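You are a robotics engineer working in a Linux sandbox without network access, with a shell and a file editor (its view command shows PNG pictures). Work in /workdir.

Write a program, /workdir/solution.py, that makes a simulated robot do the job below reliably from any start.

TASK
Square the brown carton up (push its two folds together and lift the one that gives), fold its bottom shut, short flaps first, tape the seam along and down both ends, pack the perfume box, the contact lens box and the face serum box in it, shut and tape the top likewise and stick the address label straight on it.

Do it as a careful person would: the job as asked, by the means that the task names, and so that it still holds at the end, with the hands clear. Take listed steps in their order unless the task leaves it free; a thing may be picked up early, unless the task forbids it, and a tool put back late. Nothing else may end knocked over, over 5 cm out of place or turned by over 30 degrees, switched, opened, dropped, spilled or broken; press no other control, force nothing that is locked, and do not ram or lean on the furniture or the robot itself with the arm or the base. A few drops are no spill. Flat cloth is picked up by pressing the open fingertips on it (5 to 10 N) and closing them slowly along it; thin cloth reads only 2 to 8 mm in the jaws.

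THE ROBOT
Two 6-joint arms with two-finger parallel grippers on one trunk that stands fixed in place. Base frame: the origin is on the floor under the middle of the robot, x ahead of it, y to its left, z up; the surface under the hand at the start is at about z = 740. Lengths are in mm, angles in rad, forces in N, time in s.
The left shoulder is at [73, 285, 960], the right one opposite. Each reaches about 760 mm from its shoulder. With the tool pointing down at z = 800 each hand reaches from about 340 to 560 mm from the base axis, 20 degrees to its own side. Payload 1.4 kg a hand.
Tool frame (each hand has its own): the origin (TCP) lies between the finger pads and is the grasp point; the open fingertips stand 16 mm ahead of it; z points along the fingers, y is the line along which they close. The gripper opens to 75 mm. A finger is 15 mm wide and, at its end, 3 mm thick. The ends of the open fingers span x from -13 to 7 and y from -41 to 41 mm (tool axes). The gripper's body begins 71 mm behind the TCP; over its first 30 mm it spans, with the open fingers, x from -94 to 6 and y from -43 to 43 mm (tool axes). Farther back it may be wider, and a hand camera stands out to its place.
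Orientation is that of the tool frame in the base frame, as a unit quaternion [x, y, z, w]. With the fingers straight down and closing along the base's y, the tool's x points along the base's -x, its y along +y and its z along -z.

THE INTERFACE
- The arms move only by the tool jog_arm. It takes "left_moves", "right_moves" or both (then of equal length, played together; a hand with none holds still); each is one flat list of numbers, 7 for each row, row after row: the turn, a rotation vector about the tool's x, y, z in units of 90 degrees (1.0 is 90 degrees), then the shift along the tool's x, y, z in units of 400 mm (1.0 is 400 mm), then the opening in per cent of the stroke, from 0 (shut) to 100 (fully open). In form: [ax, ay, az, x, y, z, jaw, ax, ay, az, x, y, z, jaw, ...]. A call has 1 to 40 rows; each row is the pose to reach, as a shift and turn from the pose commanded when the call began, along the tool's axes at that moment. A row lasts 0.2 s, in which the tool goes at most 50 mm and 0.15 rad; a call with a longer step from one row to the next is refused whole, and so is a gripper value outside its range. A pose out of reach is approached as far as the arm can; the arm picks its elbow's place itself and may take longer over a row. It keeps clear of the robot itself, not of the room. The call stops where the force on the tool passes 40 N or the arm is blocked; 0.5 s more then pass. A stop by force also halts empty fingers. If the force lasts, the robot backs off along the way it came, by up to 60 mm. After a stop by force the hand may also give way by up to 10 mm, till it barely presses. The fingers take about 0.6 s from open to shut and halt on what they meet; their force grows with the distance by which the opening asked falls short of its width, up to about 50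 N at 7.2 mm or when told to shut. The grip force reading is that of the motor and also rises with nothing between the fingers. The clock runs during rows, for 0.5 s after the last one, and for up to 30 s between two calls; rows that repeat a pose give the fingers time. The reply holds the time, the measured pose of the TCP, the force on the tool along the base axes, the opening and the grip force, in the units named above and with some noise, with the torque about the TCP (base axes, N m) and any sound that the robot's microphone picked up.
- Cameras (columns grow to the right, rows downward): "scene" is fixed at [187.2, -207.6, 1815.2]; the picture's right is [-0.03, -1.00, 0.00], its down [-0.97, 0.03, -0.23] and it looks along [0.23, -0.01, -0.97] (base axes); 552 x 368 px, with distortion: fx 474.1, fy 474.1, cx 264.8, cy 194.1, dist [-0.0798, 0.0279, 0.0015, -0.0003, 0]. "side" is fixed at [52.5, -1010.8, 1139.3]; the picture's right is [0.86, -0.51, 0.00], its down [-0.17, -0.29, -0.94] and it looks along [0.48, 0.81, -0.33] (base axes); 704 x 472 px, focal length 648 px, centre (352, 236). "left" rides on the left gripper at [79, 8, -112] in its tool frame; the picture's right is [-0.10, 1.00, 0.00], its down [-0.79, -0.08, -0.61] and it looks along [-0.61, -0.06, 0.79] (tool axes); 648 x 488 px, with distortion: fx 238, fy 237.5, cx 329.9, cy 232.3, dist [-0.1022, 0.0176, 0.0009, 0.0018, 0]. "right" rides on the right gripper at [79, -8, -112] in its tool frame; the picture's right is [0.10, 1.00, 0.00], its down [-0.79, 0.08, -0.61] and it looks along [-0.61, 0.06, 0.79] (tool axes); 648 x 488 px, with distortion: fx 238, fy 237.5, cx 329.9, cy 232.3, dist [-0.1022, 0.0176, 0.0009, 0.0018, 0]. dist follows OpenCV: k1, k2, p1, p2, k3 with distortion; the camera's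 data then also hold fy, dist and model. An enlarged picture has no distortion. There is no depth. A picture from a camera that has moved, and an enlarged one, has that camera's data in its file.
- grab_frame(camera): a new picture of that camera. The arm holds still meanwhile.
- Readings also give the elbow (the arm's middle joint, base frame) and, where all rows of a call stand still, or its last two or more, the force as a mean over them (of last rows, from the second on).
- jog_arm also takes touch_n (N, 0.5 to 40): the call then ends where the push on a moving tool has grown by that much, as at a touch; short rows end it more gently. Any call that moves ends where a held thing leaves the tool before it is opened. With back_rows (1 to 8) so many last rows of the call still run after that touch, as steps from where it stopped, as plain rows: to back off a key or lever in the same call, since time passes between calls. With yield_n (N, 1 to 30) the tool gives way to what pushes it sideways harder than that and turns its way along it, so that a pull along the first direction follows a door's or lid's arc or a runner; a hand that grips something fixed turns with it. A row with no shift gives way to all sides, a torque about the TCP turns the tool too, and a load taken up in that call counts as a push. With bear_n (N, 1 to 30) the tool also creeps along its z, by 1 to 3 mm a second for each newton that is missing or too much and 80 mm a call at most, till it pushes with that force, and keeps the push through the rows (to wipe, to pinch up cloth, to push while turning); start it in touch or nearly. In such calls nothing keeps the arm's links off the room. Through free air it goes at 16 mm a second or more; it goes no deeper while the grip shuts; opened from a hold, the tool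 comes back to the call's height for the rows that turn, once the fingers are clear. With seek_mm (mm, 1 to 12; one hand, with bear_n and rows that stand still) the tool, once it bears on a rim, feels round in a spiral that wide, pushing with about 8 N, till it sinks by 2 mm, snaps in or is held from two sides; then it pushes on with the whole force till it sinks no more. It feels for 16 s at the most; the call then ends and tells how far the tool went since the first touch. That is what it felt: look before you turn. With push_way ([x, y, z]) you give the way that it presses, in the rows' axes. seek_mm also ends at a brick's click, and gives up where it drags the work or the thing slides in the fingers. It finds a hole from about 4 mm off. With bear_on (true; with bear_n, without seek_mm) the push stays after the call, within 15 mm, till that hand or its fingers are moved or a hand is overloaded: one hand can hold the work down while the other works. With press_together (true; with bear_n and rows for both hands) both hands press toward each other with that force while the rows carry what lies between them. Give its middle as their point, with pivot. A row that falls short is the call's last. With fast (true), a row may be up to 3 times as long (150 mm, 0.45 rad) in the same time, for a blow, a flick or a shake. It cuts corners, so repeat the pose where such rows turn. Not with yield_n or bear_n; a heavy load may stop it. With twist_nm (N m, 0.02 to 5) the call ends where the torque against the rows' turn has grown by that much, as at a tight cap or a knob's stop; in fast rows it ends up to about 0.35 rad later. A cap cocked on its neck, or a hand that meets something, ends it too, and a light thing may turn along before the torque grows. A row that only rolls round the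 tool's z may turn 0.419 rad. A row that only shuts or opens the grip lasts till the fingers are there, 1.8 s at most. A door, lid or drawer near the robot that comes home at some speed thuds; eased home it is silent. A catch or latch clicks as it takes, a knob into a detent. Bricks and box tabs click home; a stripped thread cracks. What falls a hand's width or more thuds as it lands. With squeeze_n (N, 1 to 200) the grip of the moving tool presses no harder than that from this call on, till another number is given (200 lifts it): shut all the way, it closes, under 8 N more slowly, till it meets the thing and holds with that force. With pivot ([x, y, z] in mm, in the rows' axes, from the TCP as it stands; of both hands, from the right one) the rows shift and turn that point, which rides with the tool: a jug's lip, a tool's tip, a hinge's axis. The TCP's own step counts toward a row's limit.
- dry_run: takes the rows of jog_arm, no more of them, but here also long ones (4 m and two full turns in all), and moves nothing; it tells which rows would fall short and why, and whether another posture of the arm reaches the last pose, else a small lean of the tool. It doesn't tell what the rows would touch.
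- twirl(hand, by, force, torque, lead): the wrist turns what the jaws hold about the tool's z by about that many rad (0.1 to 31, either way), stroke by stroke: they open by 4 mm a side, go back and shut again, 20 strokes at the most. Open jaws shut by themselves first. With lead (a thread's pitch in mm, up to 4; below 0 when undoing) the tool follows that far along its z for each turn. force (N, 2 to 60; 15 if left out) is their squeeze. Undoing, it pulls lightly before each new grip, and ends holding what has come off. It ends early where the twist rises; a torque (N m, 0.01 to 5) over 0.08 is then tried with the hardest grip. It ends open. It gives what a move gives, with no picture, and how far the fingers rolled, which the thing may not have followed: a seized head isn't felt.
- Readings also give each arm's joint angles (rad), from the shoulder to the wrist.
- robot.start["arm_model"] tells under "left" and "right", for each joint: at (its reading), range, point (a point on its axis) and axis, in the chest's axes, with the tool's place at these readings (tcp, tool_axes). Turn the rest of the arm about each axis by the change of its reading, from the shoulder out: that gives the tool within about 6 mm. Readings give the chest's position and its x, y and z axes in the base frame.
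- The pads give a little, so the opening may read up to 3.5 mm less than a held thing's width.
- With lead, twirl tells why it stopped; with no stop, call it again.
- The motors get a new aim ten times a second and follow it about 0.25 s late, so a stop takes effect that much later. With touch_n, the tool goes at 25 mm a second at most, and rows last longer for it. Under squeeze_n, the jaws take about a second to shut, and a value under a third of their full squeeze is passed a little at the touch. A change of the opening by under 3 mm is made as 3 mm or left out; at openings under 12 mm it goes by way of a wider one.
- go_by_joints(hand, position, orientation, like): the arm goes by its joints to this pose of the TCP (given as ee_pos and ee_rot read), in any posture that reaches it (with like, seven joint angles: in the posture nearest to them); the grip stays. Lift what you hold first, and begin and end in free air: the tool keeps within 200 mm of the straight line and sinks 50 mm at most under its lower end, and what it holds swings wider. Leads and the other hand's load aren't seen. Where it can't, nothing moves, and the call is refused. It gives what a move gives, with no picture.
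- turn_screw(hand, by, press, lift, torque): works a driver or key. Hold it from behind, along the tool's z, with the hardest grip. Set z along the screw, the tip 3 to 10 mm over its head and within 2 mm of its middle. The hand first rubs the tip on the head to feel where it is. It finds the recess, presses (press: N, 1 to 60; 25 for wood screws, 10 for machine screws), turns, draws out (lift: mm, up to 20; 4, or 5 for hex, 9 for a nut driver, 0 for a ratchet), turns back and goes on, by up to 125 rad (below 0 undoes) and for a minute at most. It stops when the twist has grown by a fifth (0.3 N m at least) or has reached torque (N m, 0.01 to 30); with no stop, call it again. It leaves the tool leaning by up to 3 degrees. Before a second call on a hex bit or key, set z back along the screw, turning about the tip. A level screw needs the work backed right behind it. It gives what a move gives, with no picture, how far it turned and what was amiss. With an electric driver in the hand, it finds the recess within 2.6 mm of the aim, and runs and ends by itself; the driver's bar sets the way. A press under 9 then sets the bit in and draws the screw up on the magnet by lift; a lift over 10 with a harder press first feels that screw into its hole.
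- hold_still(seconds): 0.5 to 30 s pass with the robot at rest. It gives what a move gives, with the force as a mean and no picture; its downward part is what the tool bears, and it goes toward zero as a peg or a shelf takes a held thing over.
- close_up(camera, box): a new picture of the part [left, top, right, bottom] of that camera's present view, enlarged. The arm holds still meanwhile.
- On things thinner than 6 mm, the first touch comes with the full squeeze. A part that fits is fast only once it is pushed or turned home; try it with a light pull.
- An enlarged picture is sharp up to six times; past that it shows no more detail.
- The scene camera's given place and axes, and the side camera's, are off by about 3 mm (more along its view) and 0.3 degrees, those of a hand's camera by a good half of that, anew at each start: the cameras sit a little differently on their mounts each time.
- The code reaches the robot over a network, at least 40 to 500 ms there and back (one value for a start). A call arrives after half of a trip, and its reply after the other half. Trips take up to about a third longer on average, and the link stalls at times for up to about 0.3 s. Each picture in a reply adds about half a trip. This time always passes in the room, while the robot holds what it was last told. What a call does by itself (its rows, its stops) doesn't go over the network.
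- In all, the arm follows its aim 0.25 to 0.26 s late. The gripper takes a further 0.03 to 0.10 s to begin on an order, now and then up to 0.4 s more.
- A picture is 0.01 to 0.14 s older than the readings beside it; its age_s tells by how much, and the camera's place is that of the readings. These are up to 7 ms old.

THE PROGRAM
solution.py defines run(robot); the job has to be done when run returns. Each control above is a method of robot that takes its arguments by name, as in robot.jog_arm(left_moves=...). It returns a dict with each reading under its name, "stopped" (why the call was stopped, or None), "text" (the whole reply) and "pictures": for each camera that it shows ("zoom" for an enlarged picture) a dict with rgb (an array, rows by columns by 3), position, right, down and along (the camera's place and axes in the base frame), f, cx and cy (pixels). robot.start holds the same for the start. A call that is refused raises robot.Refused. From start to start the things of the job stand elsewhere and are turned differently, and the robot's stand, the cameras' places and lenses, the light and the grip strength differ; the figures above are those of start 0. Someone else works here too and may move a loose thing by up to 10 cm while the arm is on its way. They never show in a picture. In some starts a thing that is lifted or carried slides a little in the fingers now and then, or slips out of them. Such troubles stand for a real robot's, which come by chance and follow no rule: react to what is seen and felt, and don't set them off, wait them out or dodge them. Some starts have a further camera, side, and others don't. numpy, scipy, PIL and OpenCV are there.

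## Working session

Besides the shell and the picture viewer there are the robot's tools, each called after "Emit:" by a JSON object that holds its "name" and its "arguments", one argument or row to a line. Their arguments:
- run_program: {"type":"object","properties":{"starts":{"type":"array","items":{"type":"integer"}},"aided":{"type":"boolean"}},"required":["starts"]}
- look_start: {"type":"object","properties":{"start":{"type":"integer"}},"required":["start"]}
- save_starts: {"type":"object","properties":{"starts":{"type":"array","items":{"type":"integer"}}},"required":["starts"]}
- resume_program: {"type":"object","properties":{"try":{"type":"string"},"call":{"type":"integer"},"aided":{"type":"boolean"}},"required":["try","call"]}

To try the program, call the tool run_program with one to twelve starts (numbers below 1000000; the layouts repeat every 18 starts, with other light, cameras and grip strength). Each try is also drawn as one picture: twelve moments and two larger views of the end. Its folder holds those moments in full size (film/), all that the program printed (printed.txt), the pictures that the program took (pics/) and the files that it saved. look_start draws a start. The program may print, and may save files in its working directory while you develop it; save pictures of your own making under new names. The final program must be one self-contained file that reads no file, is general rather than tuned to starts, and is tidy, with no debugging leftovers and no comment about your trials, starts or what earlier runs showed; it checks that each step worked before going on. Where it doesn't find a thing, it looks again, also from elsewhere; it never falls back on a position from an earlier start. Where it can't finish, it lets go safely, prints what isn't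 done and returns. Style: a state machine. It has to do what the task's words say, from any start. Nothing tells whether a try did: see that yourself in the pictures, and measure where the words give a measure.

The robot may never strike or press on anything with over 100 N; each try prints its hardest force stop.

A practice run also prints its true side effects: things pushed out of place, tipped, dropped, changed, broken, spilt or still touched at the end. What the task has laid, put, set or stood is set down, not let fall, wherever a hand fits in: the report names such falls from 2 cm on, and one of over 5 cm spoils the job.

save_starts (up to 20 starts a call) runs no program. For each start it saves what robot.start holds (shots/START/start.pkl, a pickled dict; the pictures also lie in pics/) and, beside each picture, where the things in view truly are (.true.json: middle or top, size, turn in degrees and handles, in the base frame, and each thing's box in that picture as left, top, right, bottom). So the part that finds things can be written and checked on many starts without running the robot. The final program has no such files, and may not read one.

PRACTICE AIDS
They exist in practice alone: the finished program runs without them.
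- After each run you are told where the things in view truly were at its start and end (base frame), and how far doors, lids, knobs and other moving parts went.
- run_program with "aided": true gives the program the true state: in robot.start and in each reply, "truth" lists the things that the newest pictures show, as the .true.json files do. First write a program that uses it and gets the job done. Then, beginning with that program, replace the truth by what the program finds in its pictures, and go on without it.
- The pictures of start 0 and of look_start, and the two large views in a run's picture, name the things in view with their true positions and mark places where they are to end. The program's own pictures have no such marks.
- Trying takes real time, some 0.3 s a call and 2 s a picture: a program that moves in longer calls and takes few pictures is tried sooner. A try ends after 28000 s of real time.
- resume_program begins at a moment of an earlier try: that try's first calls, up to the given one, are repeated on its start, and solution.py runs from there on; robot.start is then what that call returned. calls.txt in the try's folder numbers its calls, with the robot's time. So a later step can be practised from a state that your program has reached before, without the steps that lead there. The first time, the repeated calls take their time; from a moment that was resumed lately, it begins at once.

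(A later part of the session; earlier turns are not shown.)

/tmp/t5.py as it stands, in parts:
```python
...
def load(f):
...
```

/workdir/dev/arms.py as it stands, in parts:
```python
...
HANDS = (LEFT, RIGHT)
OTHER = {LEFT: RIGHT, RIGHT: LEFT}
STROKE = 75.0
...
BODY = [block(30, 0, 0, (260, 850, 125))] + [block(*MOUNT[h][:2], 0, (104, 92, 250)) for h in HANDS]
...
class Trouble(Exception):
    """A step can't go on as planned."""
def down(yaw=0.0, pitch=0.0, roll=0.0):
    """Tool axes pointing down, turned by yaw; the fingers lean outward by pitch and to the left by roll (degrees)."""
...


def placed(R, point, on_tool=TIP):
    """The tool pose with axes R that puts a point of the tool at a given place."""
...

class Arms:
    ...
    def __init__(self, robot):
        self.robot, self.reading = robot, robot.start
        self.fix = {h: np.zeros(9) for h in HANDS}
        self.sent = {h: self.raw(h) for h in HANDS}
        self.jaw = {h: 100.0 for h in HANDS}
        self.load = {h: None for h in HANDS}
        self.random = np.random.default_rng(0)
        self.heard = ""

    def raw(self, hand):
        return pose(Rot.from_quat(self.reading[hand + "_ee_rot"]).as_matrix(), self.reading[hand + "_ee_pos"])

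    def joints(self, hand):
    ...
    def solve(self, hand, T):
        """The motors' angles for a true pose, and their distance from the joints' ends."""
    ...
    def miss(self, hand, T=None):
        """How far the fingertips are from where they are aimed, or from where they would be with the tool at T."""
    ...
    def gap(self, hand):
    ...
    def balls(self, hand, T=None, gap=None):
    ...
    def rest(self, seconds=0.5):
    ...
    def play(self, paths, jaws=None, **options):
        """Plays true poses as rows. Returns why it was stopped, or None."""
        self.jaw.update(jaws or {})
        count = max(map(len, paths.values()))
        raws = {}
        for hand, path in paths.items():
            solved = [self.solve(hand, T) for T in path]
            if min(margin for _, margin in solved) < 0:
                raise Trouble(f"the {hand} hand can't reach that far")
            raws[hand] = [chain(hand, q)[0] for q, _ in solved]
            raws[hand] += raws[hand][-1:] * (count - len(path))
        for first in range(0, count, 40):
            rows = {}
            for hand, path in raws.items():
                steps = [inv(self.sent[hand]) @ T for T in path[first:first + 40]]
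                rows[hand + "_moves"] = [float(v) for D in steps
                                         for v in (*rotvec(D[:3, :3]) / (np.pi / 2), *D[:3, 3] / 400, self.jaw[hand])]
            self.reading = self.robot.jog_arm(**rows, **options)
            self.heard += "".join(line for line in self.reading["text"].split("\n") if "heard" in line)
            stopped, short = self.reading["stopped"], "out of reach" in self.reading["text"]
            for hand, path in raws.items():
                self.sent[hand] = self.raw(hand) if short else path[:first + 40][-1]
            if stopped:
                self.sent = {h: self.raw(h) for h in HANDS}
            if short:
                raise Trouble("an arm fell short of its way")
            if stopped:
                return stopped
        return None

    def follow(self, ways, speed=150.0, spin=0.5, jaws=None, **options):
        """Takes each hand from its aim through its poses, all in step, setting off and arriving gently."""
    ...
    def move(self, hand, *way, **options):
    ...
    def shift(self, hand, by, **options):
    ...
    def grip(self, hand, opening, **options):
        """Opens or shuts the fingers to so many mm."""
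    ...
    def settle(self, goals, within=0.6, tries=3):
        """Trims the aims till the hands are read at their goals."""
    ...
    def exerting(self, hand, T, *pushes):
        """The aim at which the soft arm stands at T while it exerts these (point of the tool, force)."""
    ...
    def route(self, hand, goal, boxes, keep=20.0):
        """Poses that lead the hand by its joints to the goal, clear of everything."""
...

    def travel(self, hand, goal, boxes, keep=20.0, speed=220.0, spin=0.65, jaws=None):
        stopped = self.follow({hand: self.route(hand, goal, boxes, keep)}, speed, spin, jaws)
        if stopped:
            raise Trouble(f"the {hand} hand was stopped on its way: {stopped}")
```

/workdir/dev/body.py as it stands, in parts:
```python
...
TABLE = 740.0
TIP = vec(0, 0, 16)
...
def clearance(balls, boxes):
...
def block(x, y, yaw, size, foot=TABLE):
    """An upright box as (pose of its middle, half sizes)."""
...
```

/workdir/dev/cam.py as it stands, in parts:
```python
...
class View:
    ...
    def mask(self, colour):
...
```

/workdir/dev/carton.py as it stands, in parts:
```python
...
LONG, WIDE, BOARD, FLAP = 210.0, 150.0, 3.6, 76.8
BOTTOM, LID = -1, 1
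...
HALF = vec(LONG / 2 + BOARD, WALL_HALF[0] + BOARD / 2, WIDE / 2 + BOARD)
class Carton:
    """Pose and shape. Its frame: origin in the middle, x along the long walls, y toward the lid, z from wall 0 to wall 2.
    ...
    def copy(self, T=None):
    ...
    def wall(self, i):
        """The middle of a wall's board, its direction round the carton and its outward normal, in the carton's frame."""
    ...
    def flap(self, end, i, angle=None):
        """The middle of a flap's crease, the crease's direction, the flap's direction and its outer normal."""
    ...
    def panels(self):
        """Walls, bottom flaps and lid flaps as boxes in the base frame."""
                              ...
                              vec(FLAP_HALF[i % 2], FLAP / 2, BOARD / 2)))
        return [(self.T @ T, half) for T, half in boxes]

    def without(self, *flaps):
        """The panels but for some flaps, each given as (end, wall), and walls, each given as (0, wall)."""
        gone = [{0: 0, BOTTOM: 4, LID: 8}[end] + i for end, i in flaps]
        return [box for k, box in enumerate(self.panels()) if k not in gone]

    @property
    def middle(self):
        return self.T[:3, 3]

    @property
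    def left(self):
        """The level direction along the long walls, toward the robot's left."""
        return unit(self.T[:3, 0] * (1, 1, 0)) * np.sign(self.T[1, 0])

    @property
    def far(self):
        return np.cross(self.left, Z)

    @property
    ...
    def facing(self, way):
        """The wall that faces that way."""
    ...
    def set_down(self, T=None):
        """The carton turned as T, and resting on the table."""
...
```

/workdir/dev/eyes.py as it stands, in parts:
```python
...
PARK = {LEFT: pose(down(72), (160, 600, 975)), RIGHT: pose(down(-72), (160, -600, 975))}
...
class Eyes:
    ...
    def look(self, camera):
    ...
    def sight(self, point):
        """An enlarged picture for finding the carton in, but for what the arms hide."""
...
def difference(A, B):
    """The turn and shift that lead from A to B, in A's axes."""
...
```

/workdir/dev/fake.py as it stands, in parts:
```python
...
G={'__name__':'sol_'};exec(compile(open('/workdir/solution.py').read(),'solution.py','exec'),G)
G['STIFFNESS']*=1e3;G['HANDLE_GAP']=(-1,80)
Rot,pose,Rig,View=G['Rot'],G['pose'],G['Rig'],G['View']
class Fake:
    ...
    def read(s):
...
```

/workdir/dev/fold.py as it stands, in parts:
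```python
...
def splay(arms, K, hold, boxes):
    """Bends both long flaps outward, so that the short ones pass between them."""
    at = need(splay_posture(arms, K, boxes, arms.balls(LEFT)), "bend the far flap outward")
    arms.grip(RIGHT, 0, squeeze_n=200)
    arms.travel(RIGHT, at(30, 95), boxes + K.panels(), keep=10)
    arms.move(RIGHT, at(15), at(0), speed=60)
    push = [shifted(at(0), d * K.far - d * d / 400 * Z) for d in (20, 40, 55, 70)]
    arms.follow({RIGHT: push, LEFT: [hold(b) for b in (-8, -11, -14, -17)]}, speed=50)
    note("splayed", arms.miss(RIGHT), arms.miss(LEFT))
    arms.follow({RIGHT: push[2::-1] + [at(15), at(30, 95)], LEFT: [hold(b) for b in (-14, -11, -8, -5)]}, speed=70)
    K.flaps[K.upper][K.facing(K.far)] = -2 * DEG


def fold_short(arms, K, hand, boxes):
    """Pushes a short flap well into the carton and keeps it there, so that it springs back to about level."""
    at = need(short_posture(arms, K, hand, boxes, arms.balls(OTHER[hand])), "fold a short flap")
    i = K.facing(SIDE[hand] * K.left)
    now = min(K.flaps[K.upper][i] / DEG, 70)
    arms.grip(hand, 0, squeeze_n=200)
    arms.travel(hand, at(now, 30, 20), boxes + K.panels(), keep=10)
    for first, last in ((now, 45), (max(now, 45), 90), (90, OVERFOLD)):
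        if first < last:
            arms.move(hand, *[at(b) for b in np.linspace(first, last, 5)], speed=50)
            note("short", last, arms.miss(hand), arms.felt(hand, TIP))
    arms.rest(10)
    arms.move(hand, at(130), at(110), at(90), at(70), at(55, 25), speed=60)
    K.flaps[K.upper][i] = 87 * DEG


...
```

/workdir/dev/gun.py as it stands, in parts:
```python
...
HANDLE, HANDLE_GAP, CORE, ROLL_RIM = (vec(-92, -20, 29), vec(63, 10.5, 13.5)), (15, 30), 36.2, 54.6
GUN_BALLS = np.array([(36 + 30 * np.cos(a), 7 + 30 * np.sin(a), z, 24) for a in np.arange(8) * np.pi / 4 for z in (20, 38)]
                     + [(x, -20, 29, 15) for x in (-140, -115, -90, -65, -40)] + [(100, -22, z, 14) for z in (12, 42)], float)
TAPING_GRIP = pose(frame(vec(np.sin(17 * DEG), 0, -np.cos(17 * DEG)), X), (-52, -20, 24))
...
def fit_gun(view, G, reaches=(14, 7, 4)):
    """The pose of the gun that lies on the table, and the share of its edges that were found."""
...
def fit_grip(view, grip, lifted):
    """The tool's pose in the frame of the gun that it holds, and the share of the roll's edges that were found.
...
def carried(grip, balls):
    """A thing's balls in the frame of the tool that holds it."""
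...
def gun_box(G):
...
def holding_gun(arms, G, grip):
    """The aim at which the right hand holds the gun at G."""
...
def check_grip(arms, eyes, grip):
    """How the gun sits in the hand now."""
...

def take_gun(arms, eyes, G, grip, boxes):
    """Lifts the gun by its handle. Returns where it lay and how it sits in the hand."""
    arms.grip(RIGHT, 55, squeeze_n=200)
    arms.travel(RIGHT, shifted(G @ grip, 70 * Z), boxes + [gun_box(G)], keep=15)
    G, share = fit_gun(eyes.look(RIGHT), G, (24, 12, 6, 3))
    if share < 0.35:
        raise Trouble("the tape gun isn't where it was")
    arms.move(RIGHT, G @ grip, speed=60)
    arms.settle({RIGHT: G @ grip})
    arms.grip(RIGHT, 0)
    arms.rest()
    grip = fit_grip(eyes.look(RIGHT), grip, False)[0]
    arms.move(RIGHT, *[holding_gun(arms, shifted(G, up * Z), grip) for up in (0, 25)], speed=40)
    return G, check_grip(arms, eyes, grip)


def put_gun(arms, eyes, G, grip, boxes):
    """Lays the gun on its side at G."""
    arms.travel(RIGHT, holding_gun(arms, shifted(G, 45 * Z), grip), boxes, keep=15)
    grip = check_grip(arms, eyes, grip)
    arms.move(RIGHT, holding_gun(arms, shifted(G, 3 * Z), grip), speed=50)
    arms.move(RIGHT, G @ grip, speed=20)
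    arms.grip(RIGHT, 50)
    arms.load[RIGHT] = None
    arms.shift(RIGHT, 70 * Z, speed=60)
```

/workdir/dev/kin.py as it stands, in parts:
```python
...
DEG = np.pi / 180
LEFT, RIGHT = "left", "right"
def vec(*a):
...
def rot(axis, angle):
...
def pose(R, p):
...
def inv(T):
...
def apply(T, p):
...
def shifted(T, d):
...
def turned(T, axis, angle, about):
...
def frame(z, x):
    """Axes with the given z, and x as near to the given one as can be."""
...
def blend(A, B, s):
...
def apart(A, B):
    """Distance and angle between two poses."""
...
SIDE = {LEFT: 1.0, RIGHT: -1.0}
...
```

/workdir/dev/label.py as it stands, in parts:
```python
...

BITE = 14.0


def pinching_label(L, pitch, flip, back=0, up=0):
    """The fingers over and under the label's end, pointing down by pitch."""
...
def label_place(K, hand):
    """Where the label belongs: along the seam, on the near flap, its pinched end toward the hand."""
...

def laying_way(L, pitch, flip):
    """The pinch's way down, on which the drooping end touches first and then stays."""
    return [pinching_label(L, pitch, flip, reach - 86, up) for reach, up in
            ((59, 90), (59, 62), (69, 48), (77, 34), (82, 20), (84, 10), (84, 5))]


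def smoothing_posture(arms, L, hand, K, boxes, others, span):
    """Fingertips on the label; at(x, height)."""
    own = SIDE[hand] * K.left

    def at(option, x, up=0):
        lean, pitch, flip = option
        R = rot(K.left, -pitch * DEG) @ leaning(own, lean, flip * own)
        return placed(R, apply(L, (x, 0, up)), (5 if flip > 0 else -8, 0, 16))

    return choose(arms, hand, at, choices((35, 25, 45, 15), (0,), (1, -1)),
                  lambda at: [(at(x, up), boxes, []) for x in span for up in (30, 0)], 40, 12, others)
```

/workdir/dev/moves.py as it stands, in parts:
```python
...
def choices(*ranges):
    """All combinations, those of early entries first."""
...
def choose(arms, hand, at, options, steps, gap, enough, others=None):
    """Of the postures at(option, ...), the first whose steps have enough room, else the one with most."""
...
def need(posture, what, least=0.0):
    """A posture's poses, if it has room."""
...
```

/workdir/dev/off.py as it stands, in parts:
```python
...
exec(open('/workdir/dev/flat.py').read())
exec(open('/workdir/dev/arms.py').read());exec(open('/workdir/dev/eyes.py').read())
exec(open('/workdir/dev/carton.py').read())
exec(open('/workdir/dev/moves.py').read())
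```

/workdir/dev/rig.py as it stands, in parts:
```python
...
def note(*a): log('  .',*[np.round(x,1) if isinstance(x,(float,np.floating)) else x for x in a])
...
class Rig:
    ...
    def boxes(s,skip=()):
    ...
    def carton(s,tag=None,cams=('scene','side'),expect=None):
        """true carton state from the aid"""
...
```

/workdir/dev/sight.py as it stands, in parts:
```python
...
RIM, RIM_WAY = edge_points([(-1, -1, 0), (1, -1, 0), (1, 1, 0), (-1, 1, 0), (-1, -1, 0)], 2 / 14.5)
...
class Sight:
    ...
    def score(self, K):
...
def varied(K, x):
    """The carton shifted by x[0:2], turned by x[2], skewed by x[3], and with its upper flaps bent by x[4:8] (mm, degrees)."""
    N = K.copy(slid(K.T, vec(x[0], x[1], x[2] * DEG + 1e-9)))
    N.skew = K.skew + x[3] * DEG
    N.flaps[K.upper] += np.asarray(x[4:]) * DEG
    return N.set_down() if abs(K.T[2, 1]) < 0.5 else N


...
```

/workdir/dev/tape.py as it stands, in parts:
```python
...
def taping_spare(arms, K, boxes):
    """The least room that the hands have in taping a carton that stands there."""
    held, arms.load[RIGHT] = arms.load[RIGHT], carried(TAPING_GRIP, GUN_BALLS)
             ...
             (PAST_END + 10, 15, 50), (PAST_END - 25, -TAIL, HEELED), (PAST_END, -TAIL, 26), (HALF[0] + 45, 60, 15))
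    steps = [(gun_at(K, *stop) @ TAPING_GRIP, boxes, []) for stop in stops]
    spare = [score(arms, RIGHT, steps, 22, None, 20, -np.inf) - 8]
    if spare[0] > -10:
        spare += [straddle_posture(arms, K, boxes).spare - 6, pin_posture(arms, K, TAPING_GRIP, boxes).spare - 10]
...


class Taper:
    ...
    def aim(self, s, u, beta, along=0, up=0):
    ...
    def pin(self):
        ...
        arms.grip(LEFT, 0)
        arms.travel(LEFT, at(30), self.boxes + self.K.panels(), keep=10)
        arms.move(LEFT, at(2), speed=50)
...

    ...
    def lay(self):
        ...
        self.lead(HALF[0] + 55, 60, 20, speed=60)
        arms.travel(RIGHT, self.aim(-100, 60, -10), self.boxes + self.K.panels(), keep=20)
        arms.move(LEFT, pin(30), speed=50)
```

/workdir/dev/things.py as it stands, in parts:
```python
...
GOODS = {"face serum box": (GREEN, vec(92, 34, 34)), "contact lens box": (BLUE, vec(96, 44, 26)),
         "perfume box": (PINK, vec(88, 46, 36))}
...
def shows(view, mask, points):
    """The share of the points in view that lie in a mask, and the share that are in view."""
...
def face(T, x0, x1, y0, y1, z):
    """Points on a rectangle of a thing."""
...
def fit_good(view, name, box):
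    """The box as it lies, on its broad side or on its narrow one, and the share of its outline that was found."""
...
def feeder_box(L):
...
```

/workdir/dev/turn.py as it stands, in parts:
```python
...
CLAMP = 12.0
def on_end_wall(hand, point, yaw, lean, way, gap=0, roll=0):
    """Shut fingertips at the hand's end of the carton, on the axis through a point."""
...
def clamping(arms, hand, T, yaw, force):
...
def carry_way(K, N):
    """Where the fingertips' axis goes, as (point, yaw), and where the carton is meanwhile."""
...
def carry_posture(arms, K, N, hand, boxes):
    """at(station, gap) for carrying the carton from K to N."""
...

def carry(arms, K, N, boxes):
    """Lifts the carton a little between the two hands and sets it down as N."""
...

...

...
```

```bash
cd /workdir; cat > dev/square.py <<'E'

# ---------------------------------------------------------------- sliding the flat carton and squaring it up

FLAT_SKEW, FLAT_TOP = 2.0, 10.0
PRESS_AT, FOLD_AT = {LEFT: -80.0, RIGHT: 90.0}, {LEFT: -111.0, RIGHT: 264.0}
EDGE = {LEFT: vec(-1.5, -3, 16), RIGHT: vec(-1.5, 3, 16)}


def opened(C, skew=FLAT_SKEW):
    """The flat carton at C, with its walls raised to so many degrees."""
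    K = Carton(C, skew * DEG)
    return K.copy(C @ pose(np.eye(3), BOARD / 2 * Z - K.wall(0)[0]))


def flat_frame(K):
    """The frame of the flat carton that a lying one came from."""
    return K.T @ pose(np.eye(3), K.wall(0)[0] - BOARD / 2 * Z)


def over_flat(C, hand, pitch, lean):
    return C[:3, :3] @ down(90, pitch, -SIDE[hand] * lean)


def slide_way(K, N, boxes):
    """The flat's poses on the way from K to N that has most room, and that room."""
    A, B = flat_frame(K), flat_frame(N)
    corners = [blend(A, B, 0.5)] + [pose(M[:3, :3], (P[0, 3], Q[1, 3], TABLE)) for M in (A, B) for P, Q in ((A, B), (B, A))]
    ways = [[blend(P, Q, s) for P, Q in ((A, via), (via, B)) for s in (0.25, 0.5, 0.75, 1)] for via in corners]
    rooms = [min(10, *(carton_room(opened(C), boxes) for C in way[1:])) for way in ways]
    return [A] + ways[int(np.argmax(rooms))], max(rooms)


def press_posture(arms, way, hand, boxes):
    """Shut fingertips on top of the flat; at(flat, height)."""

    def at(option, C, up=0):
        pitch, lean, near = option
        return placed(over_flat(C, hand, pitch, lean), apply(C, (PRESS_AT[hand], -near, FLAT_TOP + up)))

    def steps(at):
        return [(at(C, up), boxes, []) for C, up in ((way[0], 45), (way[0], 0), (way[4], 0), (way[-1], 0), (way[-1], 45))]

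    return choose(arms, hand, at, choices((0, 10, 20), (18, 26), (0, 35, -35)), steps, 0, 10)


def slide(arms, K, N, boxes):
    """Drags the flat carton over the table under the fingertips of both hands."""
    way, _ = slide_way(K, N, boxes)
    at = {h: need(press_posture(arms, way, h, boxes), "slide the carton") for h in HANDS}
    for hand in HANDS:
        arms.grip(hand, 0, squeeze_n=200)
        arms.travel(hand, at[hand](way[0], 45), boxes + K.panels(), keep=12)
    arms.follow({h: [at[h](way[0], 3)] for h in HANDS}, 60)
    touch_down(arms, {h: at[h](way[0]) for h in HANDS}, 10)
    for before, C in zip(way, way[1:]):
        drags = {h: at[h](C)[:3, 3] - at[h](before)[:3, 3] for h in HANDS}
        arms.follow({h: [bearing(arms, h, at[h](C), 3 * d / max(np.linalg.norm(d), 3) - 10 * Z)] for h, d in drags.items()}, 60)
    note("slid", *[arms.miss(h, at[h](way[-1])) for h in HANDS])
    arms.follow({h: [arms.at(h), shifted(arms.at(h), 45 * Z)] for h in HANDS}, 50)


def fold_place(skew):
    """Where the right fold is, in the flat's frame, and the way out to it from the hinge of the wall that carries it."""
    out = vec(np.cos(skew * DEG), 0, np.sin(skew * DEG))
    return vec(LONG / 2, -20, BOARD) + WIDE * out, out


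def edge_posture(arms, C, hand, boxes):
    """Shut fingertips with their inner edge at a point in the flat's frame; at(point)."""

    def at(option, point):
        pitch, growth = option
        R = over_flat(C, hand, pitch + growth * np.clip((point[2] - 60) / 90 + max(105 - point[0], 0) / 100, 0, 1), 30)
        return placed(R, apply(C, point), EDGE[hand])

    def steps(at):
        start = vec(FOLD_AT[hand], -20, 6)
        points = [start + 45 * Z, start] + ([fold_place(a)[0] for a in (45, 90, 135)] if hand == RIGHT else [start + vec(-50, 0, 40)])
        loaded = arms.exerting(hand, at(start), (TIP, 24 * SIDE[hand] * C[:3, 0]))
        return [(at(point), boxes, []) for point in points] + [(shifted(loaded, 25 * Z), [], [])]

    return choose(arms, hand, at, choices((0, 8, 15), (0, 12, 24) if hand == RIGHT else (0,)), steps, 0, 12)


def squaring_spare(arms, K, boxes):
    C = flat_frame(K)
    spare = [edge_posture(arms, C, h, boxes).spare - 4 for h in HANDS]
    return min(spare + [carton_room(opened(C, a), boxes) - 8 for a in (FLAT_SKEW, 90, 135)])


class Squarer:
    """Pushes the two folds together, the left hand standing on the table as a stop, and lifts the right one.

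    Heights are reckoned from where the right fingertips touch the table.
    """

    def __init__(self, arms, K, boxes):
        self.arms, self.K, self.C, self.boxes = arms, K, flat_frame(K), boxes
        self.at = {h: need(edge_posture(arms, self.C, h, boxes), "square the carton") for h in HANDS}
        self.zero, self.trim, self.stop = np.zeros(3), 0.0, True

    def tip(self, hand):
        return apply(inv(self.C) @ self.arms.at(hand), EDGE[hand])

    def fold(self):
        """The right fingertips' distance from the hinge, and the wall's angle that this place means."""
        d = self.tip(RIGHT) - self.zero - (fold_place(0)[0] - WIDE * X)
        return np.hypot(d[0], d[2]), np.arctan2(d[2], d[0]) / DEG

    def lead(self, point, force, speed=40):
        """Aims the right fingertips at a point, with a force in the flat's axes; the left ones push back."""
        arms, R = self.arms, self.C[:3, :3]
        aims = {RIGHT: [arms.exerting(RIGHT, self.at[RIGHT](point + self.trim * Z), (EDGE[RIGHT], R @ force))]}
        if self.stop:
            here = self.tip(LEFT)
            aims[LEFT] = [arms.exerting(LEFT, self.at[LEFT]((here[0], -20, here[2])), (EDGE[LEFT], R @ vec(-force[0], 0, -8)))]
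        if arms.follow(aims, speed):
            raise Trouble("the folds wouldn't give")

    def swing(self, skew, push, lift):
        """Takes the fold along its arc, pushing toward the hinge."""
        point, out = fold_place(skew)
        self.lead(point + self.zero + (self.fold()[0] - WIDE) * out, lift * np.cross(out, Y) - push * out)
        note("fold", skew, self.fold(), self.tip(LEFT), self.arms.force(RIGHT) @ self.C[:3, :3])

    def set_hands(self):
        arms, starts = self.arms, {h: vec(FOLD_AT[h], -20, 7) for h in HANDS}
        for hand, point in starts.items():
            arms.grip(hand, 0, squeeze_n=200)
            arms.travel(hand, self.at[hand](point + 45 * Z), self.boxes + self.K.panels(), keep=12)
        goals = {h: self.at[h](point) for h, point in starts.items()}
        arms.follow({h: [T] for h, T in goals.items()}, 50)
        arms.settle(goals, 1.5)
        touch_down(arms, goals, 6)
        self.zero[2] = self.tip(RIGHT)[2] - 3
        note("touch", self.tip(LEFT), self.tip(RIGHT))
        if max(abs(self.zero[2]), abs(self.tip(LEFT)[2] - 3)) > 8:
            raise Trouble("the fingertips didn't find the table beside the folds")

    def crack(self, height, push):
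        """Pushes the folds together with the right fingertips at that height, and lifts. Tells whether the walls rose."""
        level = self.zero[2] + height
        self.lead(vec(FOLD_AT[RIGHT], -20, level + 2), np.zeros(3))
        for force in (0, 0, 1.5, 3, 3, 3, 3):
            self.lead(vec(self.tip(RIGHT)[0] if force else FOLD_AT[RIGHT] - 2, -20, level), -force * X)
            self.trim += 0.7 * np.clip(level - self.tip(RIGHT)[2], -2, 2)
        for force in (7, 12, push, push):
            self.lead(vec(self.tip(RIGHT)[0], -20, level), -force * X)
        self.trim, self.zero[0] = 0.0, self.tip(RIGHT)[0] - (LONG / 2 + WIDE)
        span = np.linalg.norm(self.tip(RIGHT) - self.tip(LEFT))
        note("pushed", height, push, self.tip(LEFT), self.tip(RIGHT), span)
        for skew in (5, 9, 13, 18, 24):
            self.swing(skew, push, 0.6)
        if span - np.linalg.norm(self.tip(RIGHT) - self.tip(LEFT)) > 4 and 143 < self.fold()[0] < 155:
            return True
        for skew in (12, 3):
            self.swing(skew, 5, 0)
        return False

    def square(self):
        arms = self.arms
        self.set_hands()
        if not any(self.crack(*attempt) for attempt in ((9.3, 19), (10.6, 23), (8.2, 23))):
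            raise Trouble("neither fold gave")
        for skew, push in ((32, 15), (41, 12), (50, 9), (59, 7), (68, 6), (78, 6)):
            self.swing(skew, push, 1.5)
        self.stop, here = False, self.tip(LEFT)
        arms.move(LEFT, *[self.at[LEFT](here + vec(-u, 0, z)) for u, z in ((0, 1), (15, 6), (60, 40))], speed=60)
        arms.travel(LEFT, PARK[LEFT], self.boxes + opened(self.C, 80).panels(), guarded=False)
        for skew in (88, 98, 108, 118, 128, 136, 141):
            self.swing(skew, 5, 2)
        arms.rest(8)
        for skew in (130, 120, 110, 100):
            self.swing(skew, 4, 0)
        arms.shift(RIGHT, 45 * Z, speed=40)
E
cat >> dev/moves.py <<'E'


def carton_room(K, boxes):
    """How far the carton stays from the boxes."""
    points = np.vstack([apply(T, RIM[::2] * half) for T, half in K.panels()])
    return clearance(np.column_stack([points, np.full(len(points), BOARD / 2)]), boxes + BODY)


def bearing(arms, hand, T, force):
    """The aim for T, taken to the height that the fingertips have now, at which they exert that force."""
    return arms.exerting(hand, shifted(T, arms.miss(hand, T)[2] * Z), (TIP, force))


def touch_down(arms, goals, force):
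    """Lowers the fingertips till they bear on something with that force."""
    for _ in range(8):
        before = [arms.at(h)[2, 3] for h in goals]
        arms.follow({h: [bearing(arms, h, T, -force * Z)] for h, T in goals.items()}, 30)
        if max(z - arms.at(h)[2, 3] for z, h in zip(before, goals)) < 0.3:
            return
    raise Trouble("the fingertips met nothing")
E
cat >> dev/turn.py <<'E'

# ---------------------------------------------------------------- standing the open carton up by a flap

HOOK_BEND = 22.0


def stood_up(K):
    """The lying carton with its near end turned up."""
    return K.set_down(turned(K.T, K.left, np.pi / 2, K.middle))


def flap_way(K, N, pitch):
    """The carton's states, as (carton, bend of the pinched flap): tipped on its far edge by a finger, then carried."""
    hooked = []
    if K.lying:
        end = -int(np.sign(K.T[:3, 1] @ K.far))
        crease, _, way, out = K.flap(-end, K.facing(-Z))
        edge, tilt = apply(K.T, crease + FLAP * way + BOARD / 2 * out), max(pitch - HOOK_BEND, 1)
        hooked = [(K.copy(turned(K.T, K.left, a * DEG + 1e-9, edge)), a - pitch) for a in (0, tilt / 2, tilt)]
    else:
        hooked, tilt = [(K, 0)] * 3, 90
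    way = []
    for s in (0.02, 0.12, 0.25, 0.4, 0.55, 0.7, 0.85, 1):
        M = K.set_down(blend(hooked[-1][0].T, N.T, s))
        way.append((M.copy(shifted(M.T, 9 * Z)), min(0, tilt + s * (90 - tilt) - pitch)))
    return hooked + way + [(N, 0)]


def flap_posture(arms, K, N, hand, boxes):
    """A pinch on a long flap that takes the carton from K to N; at(station, back)."""
    end, i = N.upper, N.facing(N.far if K.lying else -N.far)
    ways = {pitch: flap_way(K, N, pitch) for pitch in ((30, 40, 50) if K.lying else (0,))}
    rooms = {pitch: min(carton_room(M, boxes) for M, _ in way[2:]) for pitch, way in ways.items()}

    def at(option, n, back=0):
        pitch, lean, aside, flip = option
        M, bend = ways[pitch][n]
        angle = K.flaps[end][i] + (bend * DEG if n > 2 else 0)
        crease, along, way, out = M.flap(end, i, angle)
        rim = crease + way * FLAP
        _, _, way, out = M.flap(end, i, K.flaps[end][i] + bend * DEG)
        own = along * np.sign(M.T[:3, :3] @ along @ K.left) * SIDE[hand]
        z = -way * np.cos(lean * DEG) - own * np.sin(lean * DEG)
        under = (0, 12, 19)[n] if n < 3 and K.lying else 0
        return M.T @ placed(frame(z, flip * own), rim + way * (back - 28) + own * aside + out * under)

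    def steps(at):
        stations = [(0, 55)] + [(n, 0) for n in (0, 2, 4, 6, 8, 10, 11)] + [(11, 45)]
        return [(at(n, back), boxes, ways[at.args[0][0]][n][0].without((end, i))) for n, back in stations]

    options = choices([p for p in ways if rooms[p] > 3], (35, 45, 25, 55), (40, 55, 20), (1, -1))
    return choose(arms, hand, at, options, steps, 45, 10)


def flap_spare(arms, K, N, boxes):
    return max(flap_posture(arms, K, N, h, boxes).spare for h in HANDS) - 2


def carry_by_flap(arms, K, N, boxes):
    """Takes the open carton by a long flap and stands it down as N."""
    postures = {h: flap_posture(arms, K, N, h, boxes) for h in HANDS}
    hand = max(HANDS, key=lambda h: postures[h].spare)
    at = need(postures[hand], "take the carton by a flap")
    note("by flap", hand, at.args[0], postures[hand].spare)
    arms.grip(hand, 45, squeeze_n=200)
    arms.travel(hand, at(0, 55), boxes + K.panels(), keep=10)
    arms.move(hand, at(0), at(1), at(2), speed=50)
    arms.move(hand, at(3), speed=30, jaws={hand: 30})
    arms.grip(hand, 0, squeeze_n=30)
    if not 0.6 < arms.gap(hand) < 6:
        raise Trouble(f"the {hand} hand didn't get hold of the flap")
    if arms.move(hand, *[at(n) for n in range(4, 11)], speed=70, spin=0.4):
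        raise Trouble("the carton left the hand or met something")
    arms.move(hand, at(11), speed=25)
    arms.grip(hand, 40, squeeze_n=200)
    arms.move(hand, at(11, 45), speed=60)

# ---------------------------------------------------------------- turning the carton over

HUB, HUB_ASIDE, SWING_HEIGHT = 35.0, 8.0, TABLE + 160


def turned_over(K):
    """The carton where it is, standing on its bottom."""
    x, y = K.left * np.sign(K.T[1, 0]), Z
    return K.set_down(pose(np.column_stack([x, y, np.cross(x, y)]), K.middle))


def swing_way(K, N):
    """Where the fingertips' axis goes, as (point, yaw, share of the way)."""
    first = K.middle + HUB * K.T[:3, 1] + HUB_ASIDE * K.far
    last = N.middle + HUB * Z + HUB_ASIDE * N.far
    hanging = last - 35 * N.far + 25 * Z
    high = [vec(*p[:2], SWING_HEIGHT) for p in (first, (first + hanging) / 2, hanging)]
    return ([(first, K.yaw, 0)] + [(high[0], K.yaw, 0)] * 3
            + [(high[1], (K.yaw + N.yaw) / 2, 0.5), (high[2], N.yaw, 1), (hanging, N.yaw, 1), (last, N.yaw, 1)])


def swing_posture(arms, K, N, hand, boxes):
    """at(station, gap) for letting the carton swing round between corners of the fingertips."""
    way = swing_way(K, N)

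    def at(option, n, gap=0):
        lean, first, last = option
        point, yaw, share = way[n]
        if hand == LEFT and n < 3:
            return on_end_wall(hand, point, yaw, lean, 0, gap, -25 if n == 2 else 0)
        return on_end_wall(hand, point, yaw, lean, first + (last - first) * share, gap)

    def steps(at):
        drums = [[block(*point[:2], yaw * DEG + 1e-9, (280, 2 * HALF[0], 300))] for point, yaw, _ in way]
        return ([(at(0, 22), boxes + K.panels(), []), (at(7, 22), boxes + N.panels(), [])]
                + [(at(n), boxes, drums[n]) for n in range(8)]
                + [(clamping(arms, hand, at(n), way[n][1], CLAMP), [], []) for n in (0, 2, 7)])

    return choose(arms, hand, at, choices((48, 42, 55), (20, 30, 45), (30, 20, 45)), steps, 0, 8)


def swing_spare(arms, K, N, boxes):
    point, yaw, _ = swing_way(K, N)[1]
    rim = [np.r_[point + 128 * (np.cos(a) * K.far - np.sin(a) * Z) + s * K.left, 2]
           for a in np.linspace(0, np.pi, 13) for s in np.linspace(-HALF[0], HALF[0], 6)]
    return min(clearance(np.array(rim), boxes + BODY) - 5, *(swing_posture(arms, K, N, h, boxes).spare - 2 for h in HANDS))


def swing(arms, K, N, boxes):
    """Lifts the carton on an axis near its lid, so that its own weight turns the bottom down, and sets it down as N."""
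    way = swing_way(K, N)
    at = {h: need(swing_posture(arms, K, N, h, boxes), "turn the carton over") for h in HANDS}

    def go(stations, force, speed, gap=0):
        arms.follow({h: [clamping(arms, h, at[h](n, gap), way[n][1], force) for n in stations] for h in HANDS}, speed, 0.35)
        note("swing", stations, force, *[arms.miss(h, at[h](stations[-1], gap)) for h in HANDS])

    for hand in HANDS:
        arms.grip(hand, 0, squeeze_n=200)
        arms.travel(hand, at[hand](0, 22), boxes + K.panels(), keep=12)
    go([0], 0, 40)
    go([0], CLAMP, 30)
    go([1], CLAMP, 150)
    go([2], CLAMP, 60)
    go([3], CLAMP * 0.6, 60)
    arms.rest(1.5)
    go([4, 5], CLAMP * 0.6, 80)
    arms.rest(1.5)
    go([6, 7], CLAMP, 50)
    go([7], 0, 40)
    go([7], 0, 50, 22)
E
python3 - <<'E'
import re
p='/workdir/dev/carton.py';s=open(p).read()
s=s.replace('''    @property
    def upper(self):''','''    @property
    def lying(self):
        return abs(self.T[2, 1]) < 0.5

    @property
    def upper(self):''')
open(p,'w').write(s)
p='/workdir/dev/sight.py';s=open(p).read()
s=s.replace("N.set_down() if abs(K.T[2, 1]) < 0.5 else N","N.set_down() if K.lying else N")
open(p,'w').write(s)
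p='/workdir/dev/turn.py';s=open(p).read()
s=s.replace('''def carry(arms, K, N, boxes):''','''def carry_spare(arms, K, N, boxes):
    room = min(carton_room(M, boxes) for _, _, M in carry_way(K, N)[2:])
    return min(room - 3, *(carry_posture(arms, K, N, h, boxes).spare - 2 for h in HANDS))


def carry(arms, K, N, boxes):''')
open(p,'w').write(s)
E
```

```text
(no output)
```

```bash
cd /workdir; python3 - <<'E'
p='/workdir/dev/turn.py';s=open(p).read()
s=s.replace("under = (0, 12, 19)[n] if n < 3 and K.lying else 0","under = (20, 28, 28)[n] if n < 3 and K.lying else 0")
s=s.replace("return choose(arms, hand, at, options, steps, 45, 10)","return choose(arms, hand, at, options, steps, 50, 10)")
s=s.replace('''    arms.grip(hand, 45, squeeze_n=200)
    arms.travel(hand, at(0, 55)''','''    arms.grip(hand, 60, squeeze_n=200)
    arms.travel(hand, at(0, 55)''')
s=s.replace('''    arms.move(hand, at(3), speed=30, jaws={hand: 30})
''','')
s=s.replace("for n in range(4, 11)]","for n in range(3, 11)]")
s=s.replace("last = N.middle + HUB * Z + HUB_ASIDE * N.far","last = N.middle + HUB * Z - HUB_ASIDE * N.far")
s=s.replace('''        hooked = []
''','').replace('''    hooked = []
    if K.lying:''','''    if K.lying:''')
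open(p,'w').write(s)

p='/workdir/dev/arms.py';s=open(p).read()
s=s.replace('''        self.heard = ""

    def raw''','''        self.heard = ""
        self.adrift = set()
        self.guard = None

    def raw''')
s=s.replace('''            stopped, short = self.reading["stopped"], "out of reach" in self.reading["text"]
            for hand, path in raws.items():
                self.sent[hand] = self.raw(hand) if short else path[:first + 40][-1]
            if stopped:
                self.sent = {h: self.raw(h) for h in HANDS}
            if short:
                raise Trouble("an arm fell short of its way")
            if stopped:
                return stopped
        return None
''','''            self.sent.update({hand: path[:first + 40][-1] for hand, path in raws.items()})
            if self.reading["stopped"]:
                self.sent = {h: self.raw(h) for h in HANDS}
                return self.reading["stopped"]
            if "out of reach" in self.reading["text"]:
                self.adrift.update(raws)
                lost = [h for h in raws if apart(self.sent[h], self.raw(h))[0] > 20]
                self.sent.update({h: self.raw(h) for h in lost})
                if lost:
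                    raise Trouble("an arm fell short of its way")
        return None

    def regain(self, hand):
        """After a row that fell short the robot's aim isn't known; in free air this gives it a known one."""
        if hand in self.adrift:
            T = self.sent[hand]
            self.reading = self.robot.go_by_joints(
                hand=hand, position=T[:3, 3].tolist(), orientation=Rot.from_matrix(T[:3, :3]).as_quat().tolist(),
                like=list(self.reading[hand + "_joint angles"]))
            self.adrift.discard(hand)
''')
s=s.replace('''speed=220.0, spin=0.65, jaws=None):
        stopped = self.follow({hand: self.route(hand, goal, boxes, keep)}, speed, spin, jaws)
        if stopped:
            raise Trouble(f"the {hand} hand was stopped on its way: {stopped}")''','''guarded=True):
        """Takes the hand to a pose, and lets the guard see whether the work is still where it was."""
        stopped = self.follow({hand: self.route(hand, goal, boxes, keep)}, 220, 0.65)
        if stopped:
            raise Trouble(f"the {hand} hand was stopped on its way: {stopped}")
        if guarded and self.guard:
            self.guard()''')
open(p,'w').write(s)

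p='/workdir/dev/gun.py';s=open(p).read()
a=s.index('def take_gun');b=s.index('def put_gun')
s=s[:a]+'''def grasp_gun(arms, eyes, G, grip, boxes):
    """Shuts the fingers on the handle. Returns where the gun lies and how it sits in the hand."""
    arms.grip(RIGHT, 55, squeeze_n=200)
    arms.travel(RIGHT, shifted(G @ grip, 70 * Z), boxes + [gun_box(G)], keep=15, guarded=False)
    G, share = fit_gun(eyes.look(RIGHT), G, (24, 12, 6, 3))
    note("gun", G[:2, 3], share)
    if share < 0.35:
        raise Trouble("the tape gun isn't where it was")
    arms.move(RIGHT, G @ grip, speed=60)
    arms.settle({RIGHT: G @ grip})
    arms.grip(RIGHT, 0)
    arms.rest()
    if not HANDLE_GAP[0] < arms.gap(RIGHT) < HANDLE_GAP[1]:
        raise Trouble("the fingers missed the tape gun's handle")
    return G, fit_grip(eyes.look(RIGHT), grip, False)[0]


def take_gun(arms, eyes, G, boxes):
    """Lifts the gun for taping. Returns where it lay and how it sits in the hand."""
    G, grip = grasp_gun(arms, eyes, G, TAPING_GRIP, boxes)
    arms.load[RIGHT] = carried(grip, GUN_BALLS)
    for heights in ((0, 25), (90,)):
        arms.move(RIGHT, *[holding_gun(arms, shifted(G, up * Z), grip) for up in heights], speed=50)
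        grip = check_grip(arms, eyes, grip)
    note("grip", difference(TAPING_GRIP, grip) / vec(DEG, DEG, DEG, 1, 1, 1))
    return G, grip


def gun_spare(arms, G, boxes):
    """The room that the right hand has in lifting the gun from there for taping."""
    steps = [(holding_gun(arms, shifted(G, up * Z), TAPING_GRIP), boxes, []) for up in (0, 90)]
    return score(arms, RIGHT, steps, 55, None, 20, -np.inf) - 4


def shove_posture(arms, G, goal, boxes):
    """A grip on the handle with which the gun can be moved from G to the goal; at(gun, height)."""

    def at(option, gun, up=0):
        flip, lean, x = option
        return shifted(gun, up * Z) @ pose(frame(vec(np.sin(lean * DEG), 0, -np.cos(lean * DEG)), flip * X), (x, -20, 27))

    return choose(arms, RIGHT, at, ((-1, 25, -58), (1, 17, -52), (-1, 35, -58), (-1, 15, -66), (1, 5, -60)),
                  lambda at: [(at(gun, up), boxes, []) for gun in (G, goal) for up in (0, 70)], 55, 8)


def shove_gun(arms, eyes, G, goal, boxes):
    """Moves the gun a short way, just clear of the table."""
    at = need(shove_posture(arms, G, goal, boxes), "move the tape gun")
    G, grip = grasp_gun(arms, eyes, G, at(np.eye(4)), boxes)
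    arms.move(RIGHT, *[holding_gun(arms, shifted(blend(G, goal, s), 4 * Z), grip) for s in (0, 0.5, 1)], speed=40, spin=0.3)
    arms.move(RIGHT, goal @ grip, speed=20)
    arms.grip(RIGHT, 50)
    arms.shift(RIGHT, 70 * Z, speed=60)


'''+s[b:]
s=s.replace("boxes, keep=15)\n    grip = check_grip(arms, eyes, grip)\n    arms.move(RIGHT, holding_gun(arms, shifted(G, 3","boxes, keep=15, guarded=False)\n    grip = check_grip(arms, eyes, grip)\n    arms.move(RIGHT, holding_gun(arms, shifted(G, 3")
open(p,'w').write(s)

p='/workdir/dev/tape.py';s=open(p).read()
s=s.replace('''    spare = [score(arms, RIGHT, steps, 22, None, 20, -np.inf) - 8]
''','''    wrist = max(arms.solve(RIGHT, T)[0][4] for T, _, _ in steps) / DEG
    spare = [score(arms, RIGHT, steps, 22, None, 20, -np.inf) - 8, 2 * (163 - wrist)]
''').replace("if spare[0] > -10:","if min(spare) > -10:")
s=s.replace('''arms.travel(LEFT, at(30), self.boxes + self.K.panels(), keep=10)''','''arms.travel(LEFT, at(30), self.boxes + self.K.panels(), keep=10, guarded=False)''')
s=s.replace('''self.aim(-100, 60, -10), self.boxes + self.K.panels(), keep=20)''','''self.aim(-100, 60, -10), self.boxes + self.K.panels(), keep=20, guarded=False)''')
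open(p,'w').write(s)

p='/workdir/dev/fold.py';s=open(p).read()
s=s.replace("arms.travel(RIGHT, at(30, 95), boxes + K.panels(), keep=10)","arms.travel(RIGHT, at(30, 95), boxes + K.panels(), keep=10, guarded=False)")
s=s.replace("arms.travel(hand, at(now, 30, 20), boxes + K.panels(), keep=10)","arms.travel(hand, at(now, 30, 20), boxes + K.panels(), keep=10, guarded=False)")
open(p,'w').write(s)
E
cat > dev/pack.py <<'E'

# ---------------------------------------------------------------- the goods

FLOOR, OFF_MIDDLE, PACKING_PITCH = TABLE + 2 * BOARD, 30.0, 20.0
OVER_CARTON = TABLE + 225
# For each box in turn: where it goes in across the carton, and where the fingers then begin to sweep it aside.
LANES, MIDDLE_LANE = ((12, -16), (-12, 20), (5, None)), 5.0


def over(axis, point, pitch, roll=0.0):
    """The tool over a point, its camera toward a level axis and its top leaning away from that by pitch."""
    return pose(rot(axis, roll * DEG + 1e-9) @ rot(np.cross(Z, axis), -pitch * DEG + 1e-9) @ frame(-Z, axis), point)


def grip_height(half):
    return max(2 * half[2] - 8, 22)


def good_posture(arms, places, half, boxes, pitches=(PACKING_PITCH,)):
    """The left hand's grip on a box that lies at each of these places in turn; at(place, height)."""

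    def at(option, B, up=0):
        pitch, end = option
        point = B[:3, 3] + (grip_height(half) - half[2] + up) * Z
        return over(end * B[:3, 0], point + OFF_MIDDLE * end * B[:3, 0], pitch)

    return choose(arms, LEFT, at, choices(pitches, (1, -1)),
                  lambda at: [(at(B, up), boxes, []) for B in places for up in (0, 70)], 2 * half[1] + 22, 8)


def pick(arms, eyes, name, box, at, boxes):
    """Lifts a box. Returns its half sizes."""
    arms.grip(LEFT, min(2 * box[1][1] + 24, STROKE), squeeze_n=200)
    arms.travel(LEFT, at(box[0], 70), boxes + [box], keep=15, guarded=False)
    (B, half), share = fit_good(eyes.look(LEFT), name, box)
    note("good", name, B[:2, 3] - box[0][:2, 3], half, share)
    if share < 0.4 or apart(B, box[0])[0] > 20:
        raise Trouble(f"the {name} isn't where it was")
    arms.move(LEFT, at(B, 40), at(B), speed=70)
    arms.settle({LEFT: at(B)}, tries=1)
    arms.grip(LEFT, 0, squeeze_n=8)
    note("gripped", arms.gap(LEFT))
    if abs(arms.gap(LEFT) - 2 * half[1] + 1) > 6:
        raise Trouble(f"the fingers missed the {name}")
    arms.load[LEFT] = carried(inv(B) @ at(B), np.array([(x, 0, 0, 23) for x in np.linspace(-1, 1, 4) * (half[0] - 18)]))
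    if arms.move(LEFT, at(B, 70), speed=80):
        raise Trouble(f"the {name} left the hand")
    return half


def let_go(arms, opening):
    arms.grip(LEFT, opening, squeeze_n=200)
    arms.load[LEFT] = None


def set_aside(arms, at, B, half, boxes):
    """Sets the held box down on the table at B."""
    arms.travel(LEFT, at(B, 70), boxes, keep=15, guarded=False)
    arms.settle({LEFT: at(B, 70)}, tries=1)
    arms.shift(LEFT, -70 * Z, speed=50)
    let_go(arms, 2 * half[1] + 20)
    arms.shift(LEFT, 70 * Z, speed=80)


def in_carton(K, across, z):
    """The left hand in the open carton, so far beyond its middle."""
    point = vec(*K.middle[:2], z) + across * K.far - (OFF_MIDDLE + 3) * K.left
    return over(-K.left, point, PACKING_PITCH, 10 + 0.38 * across)


def packing_spare(arms, K, boxes):
    sides = K.without(*[(BOTTOM, i) for i in range(4)])
    steps = [(in_carton(K, across, z), boxes, sides) for across in (12, -12) for z in (OVER_CARTON, 860, FLOOR + 24)]
    return score(arms, LEFT, steps, 46, None, 20, -np.inf) - 2


def put_in(arms, K, half, lane, boxes):
    """Sets the held box down in the carton, and sweeps it to a long wall unless it is the last."""
    across, beside = lane
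    height = FLOOR + grip_height(half)
    arms.travel(LEFT, in_carton(K, across, OVER_CARTON), boxes + K.panels(), keep=10)
    arms.settle({LEFT: in_carton(K, across, OVER_CARTON)}, tries=1)
    trim = arms.aim(LEFT) @ inv(in_carton(K, across, OVER_CARTON))

    def go(*stops, **options):
        return arms.move(LEFT, *[trim @ in_carton(K, *stop) for stop in stops], **options)

    if not go((across, height + 15), speed=70):
        go((across, height), speed=30)
    note("in", arms.miss(LEFT, in_carton(K, across, height)), arms.gap(LEFT))
    let_go(arms, 2 * half[1] + 9)
    if beside is not None:
        go((across, FLOOR + 58), speed=60)
        arms.grip(LEFT, 0)
        go((beside, FLOOR + 58), (beside, FLOOR + 26), speed=50)
        go((MIDDLE_LANE, FLOOR + 26), speed=30, jaws={LEFT: 40})
        arms.grip(LEFT, 56)
        arms.grip(LEFT, 48)
    go((MIDDLE_LANE, OVER_CARTON), speed=100)


def packed(view, K):
    """The goods that a picture shows in the carton."""
    inside = face(pose(frame(Z, K.left), K.middle), -95, 95, -70, 70, -15)
    return [name for name, (colour, _) in GOODS.items() if shows(view, view.mask(colour), inside)[0] > 0.03]
E
python3 - <<'E'
p='/workdir/dev/label.py';s=open(p).read()
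s+='''

def label_posture(arms, L, K, hand, boxes):
    """The pinch that peels the label off its feeder and lays it on the carton; at(label, back, height)."""
    P = label_place(K, hand)

    def at(option, label, back=0, up=0):
        return pinching_label(label, *option, back, up)

    def steps(at):
        return ([(at(L, *stop), boxes + K.panels(), [feeder_box(L)]) for stop in ((45, 0), (0, 0), (0, 120))]
                + [(at(P, *stop), boxes + [feeder_box(L)], K.panels()) for stop in (LAYING[0], LAYING[-1], (40, 10))])

    return choose(arms, hand, at, choices((30, 38, 22), (1, -1)), steps, 26, 6)


def labelling_spare(arms, L, K, hand, boxes):
    pinch, P = label_posture(arms, L, K, hand, boxes), label_place(K, hand)
    if pinch.spare < -10:
        return pinch.spare
    others = arms.balls(hand, pinch.at(P, *LAYING[-1]), 0)
    return min(pinch.spare - 1, smoothing_posture(arms, P, OTHER[hand], K, boxes + [feeder_box(L)], others, DABS[:2]).spare - 4,
               smoothing_posture(arms, P, OTHER[hand], K, boxes + [feeder_box(L)], None, DABS[2:]).spare - 4)


def peel(arms, hand, at, L, boxes):
    """Pinches the label's free end and lifts it off its feeder."""
    arms.grip(hand, 26, squeeze_n=200)
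    arms.travel(hand, at(L, 45), boxes, keep=12)
    arms.move(hand, at(L, 8), speed=40)
    arms.settle({hand: at(L, 8)})
    arms.shift(hand, 8 * L[:3, 0], speed=40)
    arms.grip(hand, 0)
    note("label", arms.gap(hand))
    arms.move(hand, at(L, 0, 45), speed=30)
    arms.move(hand, at(L, 0, 120), speed=60)
    arms.load[hand] = HANGING_LABEL


def lay_label(arms, hand, at, K, boxes):
    """Lays the pinched label down; the other hand presses it on, before and after the pinch lets go."""
    P, other, around = label_place(K, hand), OTHER[hand], boxes + K.panels()
    way = [at(P, *stop) for stop in LAYING]
    arms.travel(hand, way[0], around, keep=20)
    arms.settle({hand: way[0]})
    arms.load[hand], trim = None, arms.aim(hand) @ inv(way[0])
    arms.move(hand, *[trim @ T for T in way[1:]], speed=30)

    def dab(on, x, stay=False):
        arms.move(other, on(x, 12), on(x, 1), speed=40)
        touch_down(arms, {other: on(x)}, 7)
        if not stay:
            arms.move(other, on(x, 1), on(x, 12), speed=40)

    on = need(smoothing_posture(arms, P, other, K, boxes, arms.balls(hand), DABS[:2]), "press the label on")
    arms.grip(other, 36)
    arms.travel(other, on(DABS[0], 30), around, keep=12, guarded=False)
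    dab(on, DABS[0])
    dab(on, DABS[1], stay=True)
    arms.shift(hand, 4 * Z, jaws={hand: 16})
    arms.rest()
    arms.shift(hand, -40 * P[:3, 0], speed=30)
    arms.shift(hand, 50 * Z)
    arms.travel(hand, PARK[hand], around, guarded=False)
    arms.move(other, on(DABS[1], 1), on(DABS[1], 12), speed=40)
    on = need(smoothing_posture(arms, P, other, K, boxes, None, DABS[2:]), "press the label on")
    for x in DABS[2:]:
        dab(on, x)
    arms.move(other, on(DABS[-1], 40))
'''
s=s.replace('''BITE = 14.0
''','''BITE, DABS = 14.0, (40, 10, -18, -42)
# The pinch's way down, as (back, height), on which the drooping end touches first and then stays.
LAYING = ((-27, 90), (-27, 62), (-17, 48), (-9, 34), (-4, 20), (-2, 10), (-2, 5))
HANGING_LABEL = np.array([(x, 0, z, 22) for x in (-15, 15) for z in (35, 60, 85)], float)
''')
a=s.index('def laying_way');b=s.index('def smoothing_posture');s=s[:a]+s[b:]
open(p,'w').write(s)
E
```

```text
(no output)
```

```bash
cd /workdir; rm -f .gitignore; sed -i "s/;edges=table_edges(v)$//; s/^    G\['HANDLE_GAP'\]/    edges=table_edges(v);G['table_edges']=lambda v:edges;G['HANDLE_GAP']/" dev/fake.py; export OMP_NUM_THREADS=1; V=1 timeout 550 python3 dev/fake.py 8 | cut -c1-170
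```

```text
find_flat n=0 t=0 cpu=0
calibrate n=2 t=7 cpu=0
  . gun goal 10.0 [0. 0.] 6
  . gun [ 461. -492.] 1
lay_ready n=12 t=24 cpu=1
  . place 380 -140 S yaw -8 skew 90 [0 0 0 0] 4
  . touch [-111.  -20.    7.] [264. -20.   7.]
  . pushed 9.3 19 [-111.  -20.    7.] [262.  -20.   13.3] 373.1
stand_up n=57 t=100 cpu=2
  . place 380 -120 S yaw -8 skew 85 [0 0 0 0] 2.5
  . by flap left [30 55 55  1] 4.5
stand_up n=66 t=127 cpu=6
  . pinch left 2.0 [-0. -0.  0.]
  . splayed [-0.  0.  0.] [-0.  0. -0.]
fold_shorts n=88 t=187 cpu=6
  . pinch right 2.0 [-0.  0.  0.]
fold_shorts n=105 t=235 cpu=7
  . pinch left 2.0 [-0. -0.  0.]
fold_longs n=125 t=275 cpu=7
  . pinch left 2.0 [-0. -0.  0.]
fold_longs n=145 t=317 cpu=7
  . place 365 -140 S yaw 38 skew 90 [45 87 45 87] 6
!! tape loaded aim out of reach ['bring', 'best', '<lambda>', 'carry_spare', '<genexpr>', 'carry_posture', 'choose', 'steps', 'clamping', 'exerting'] 145
END 316.8 taping the bottom, packing the face serum box, packing the contact lens box, packing the perfume box, taping the top, the label
```

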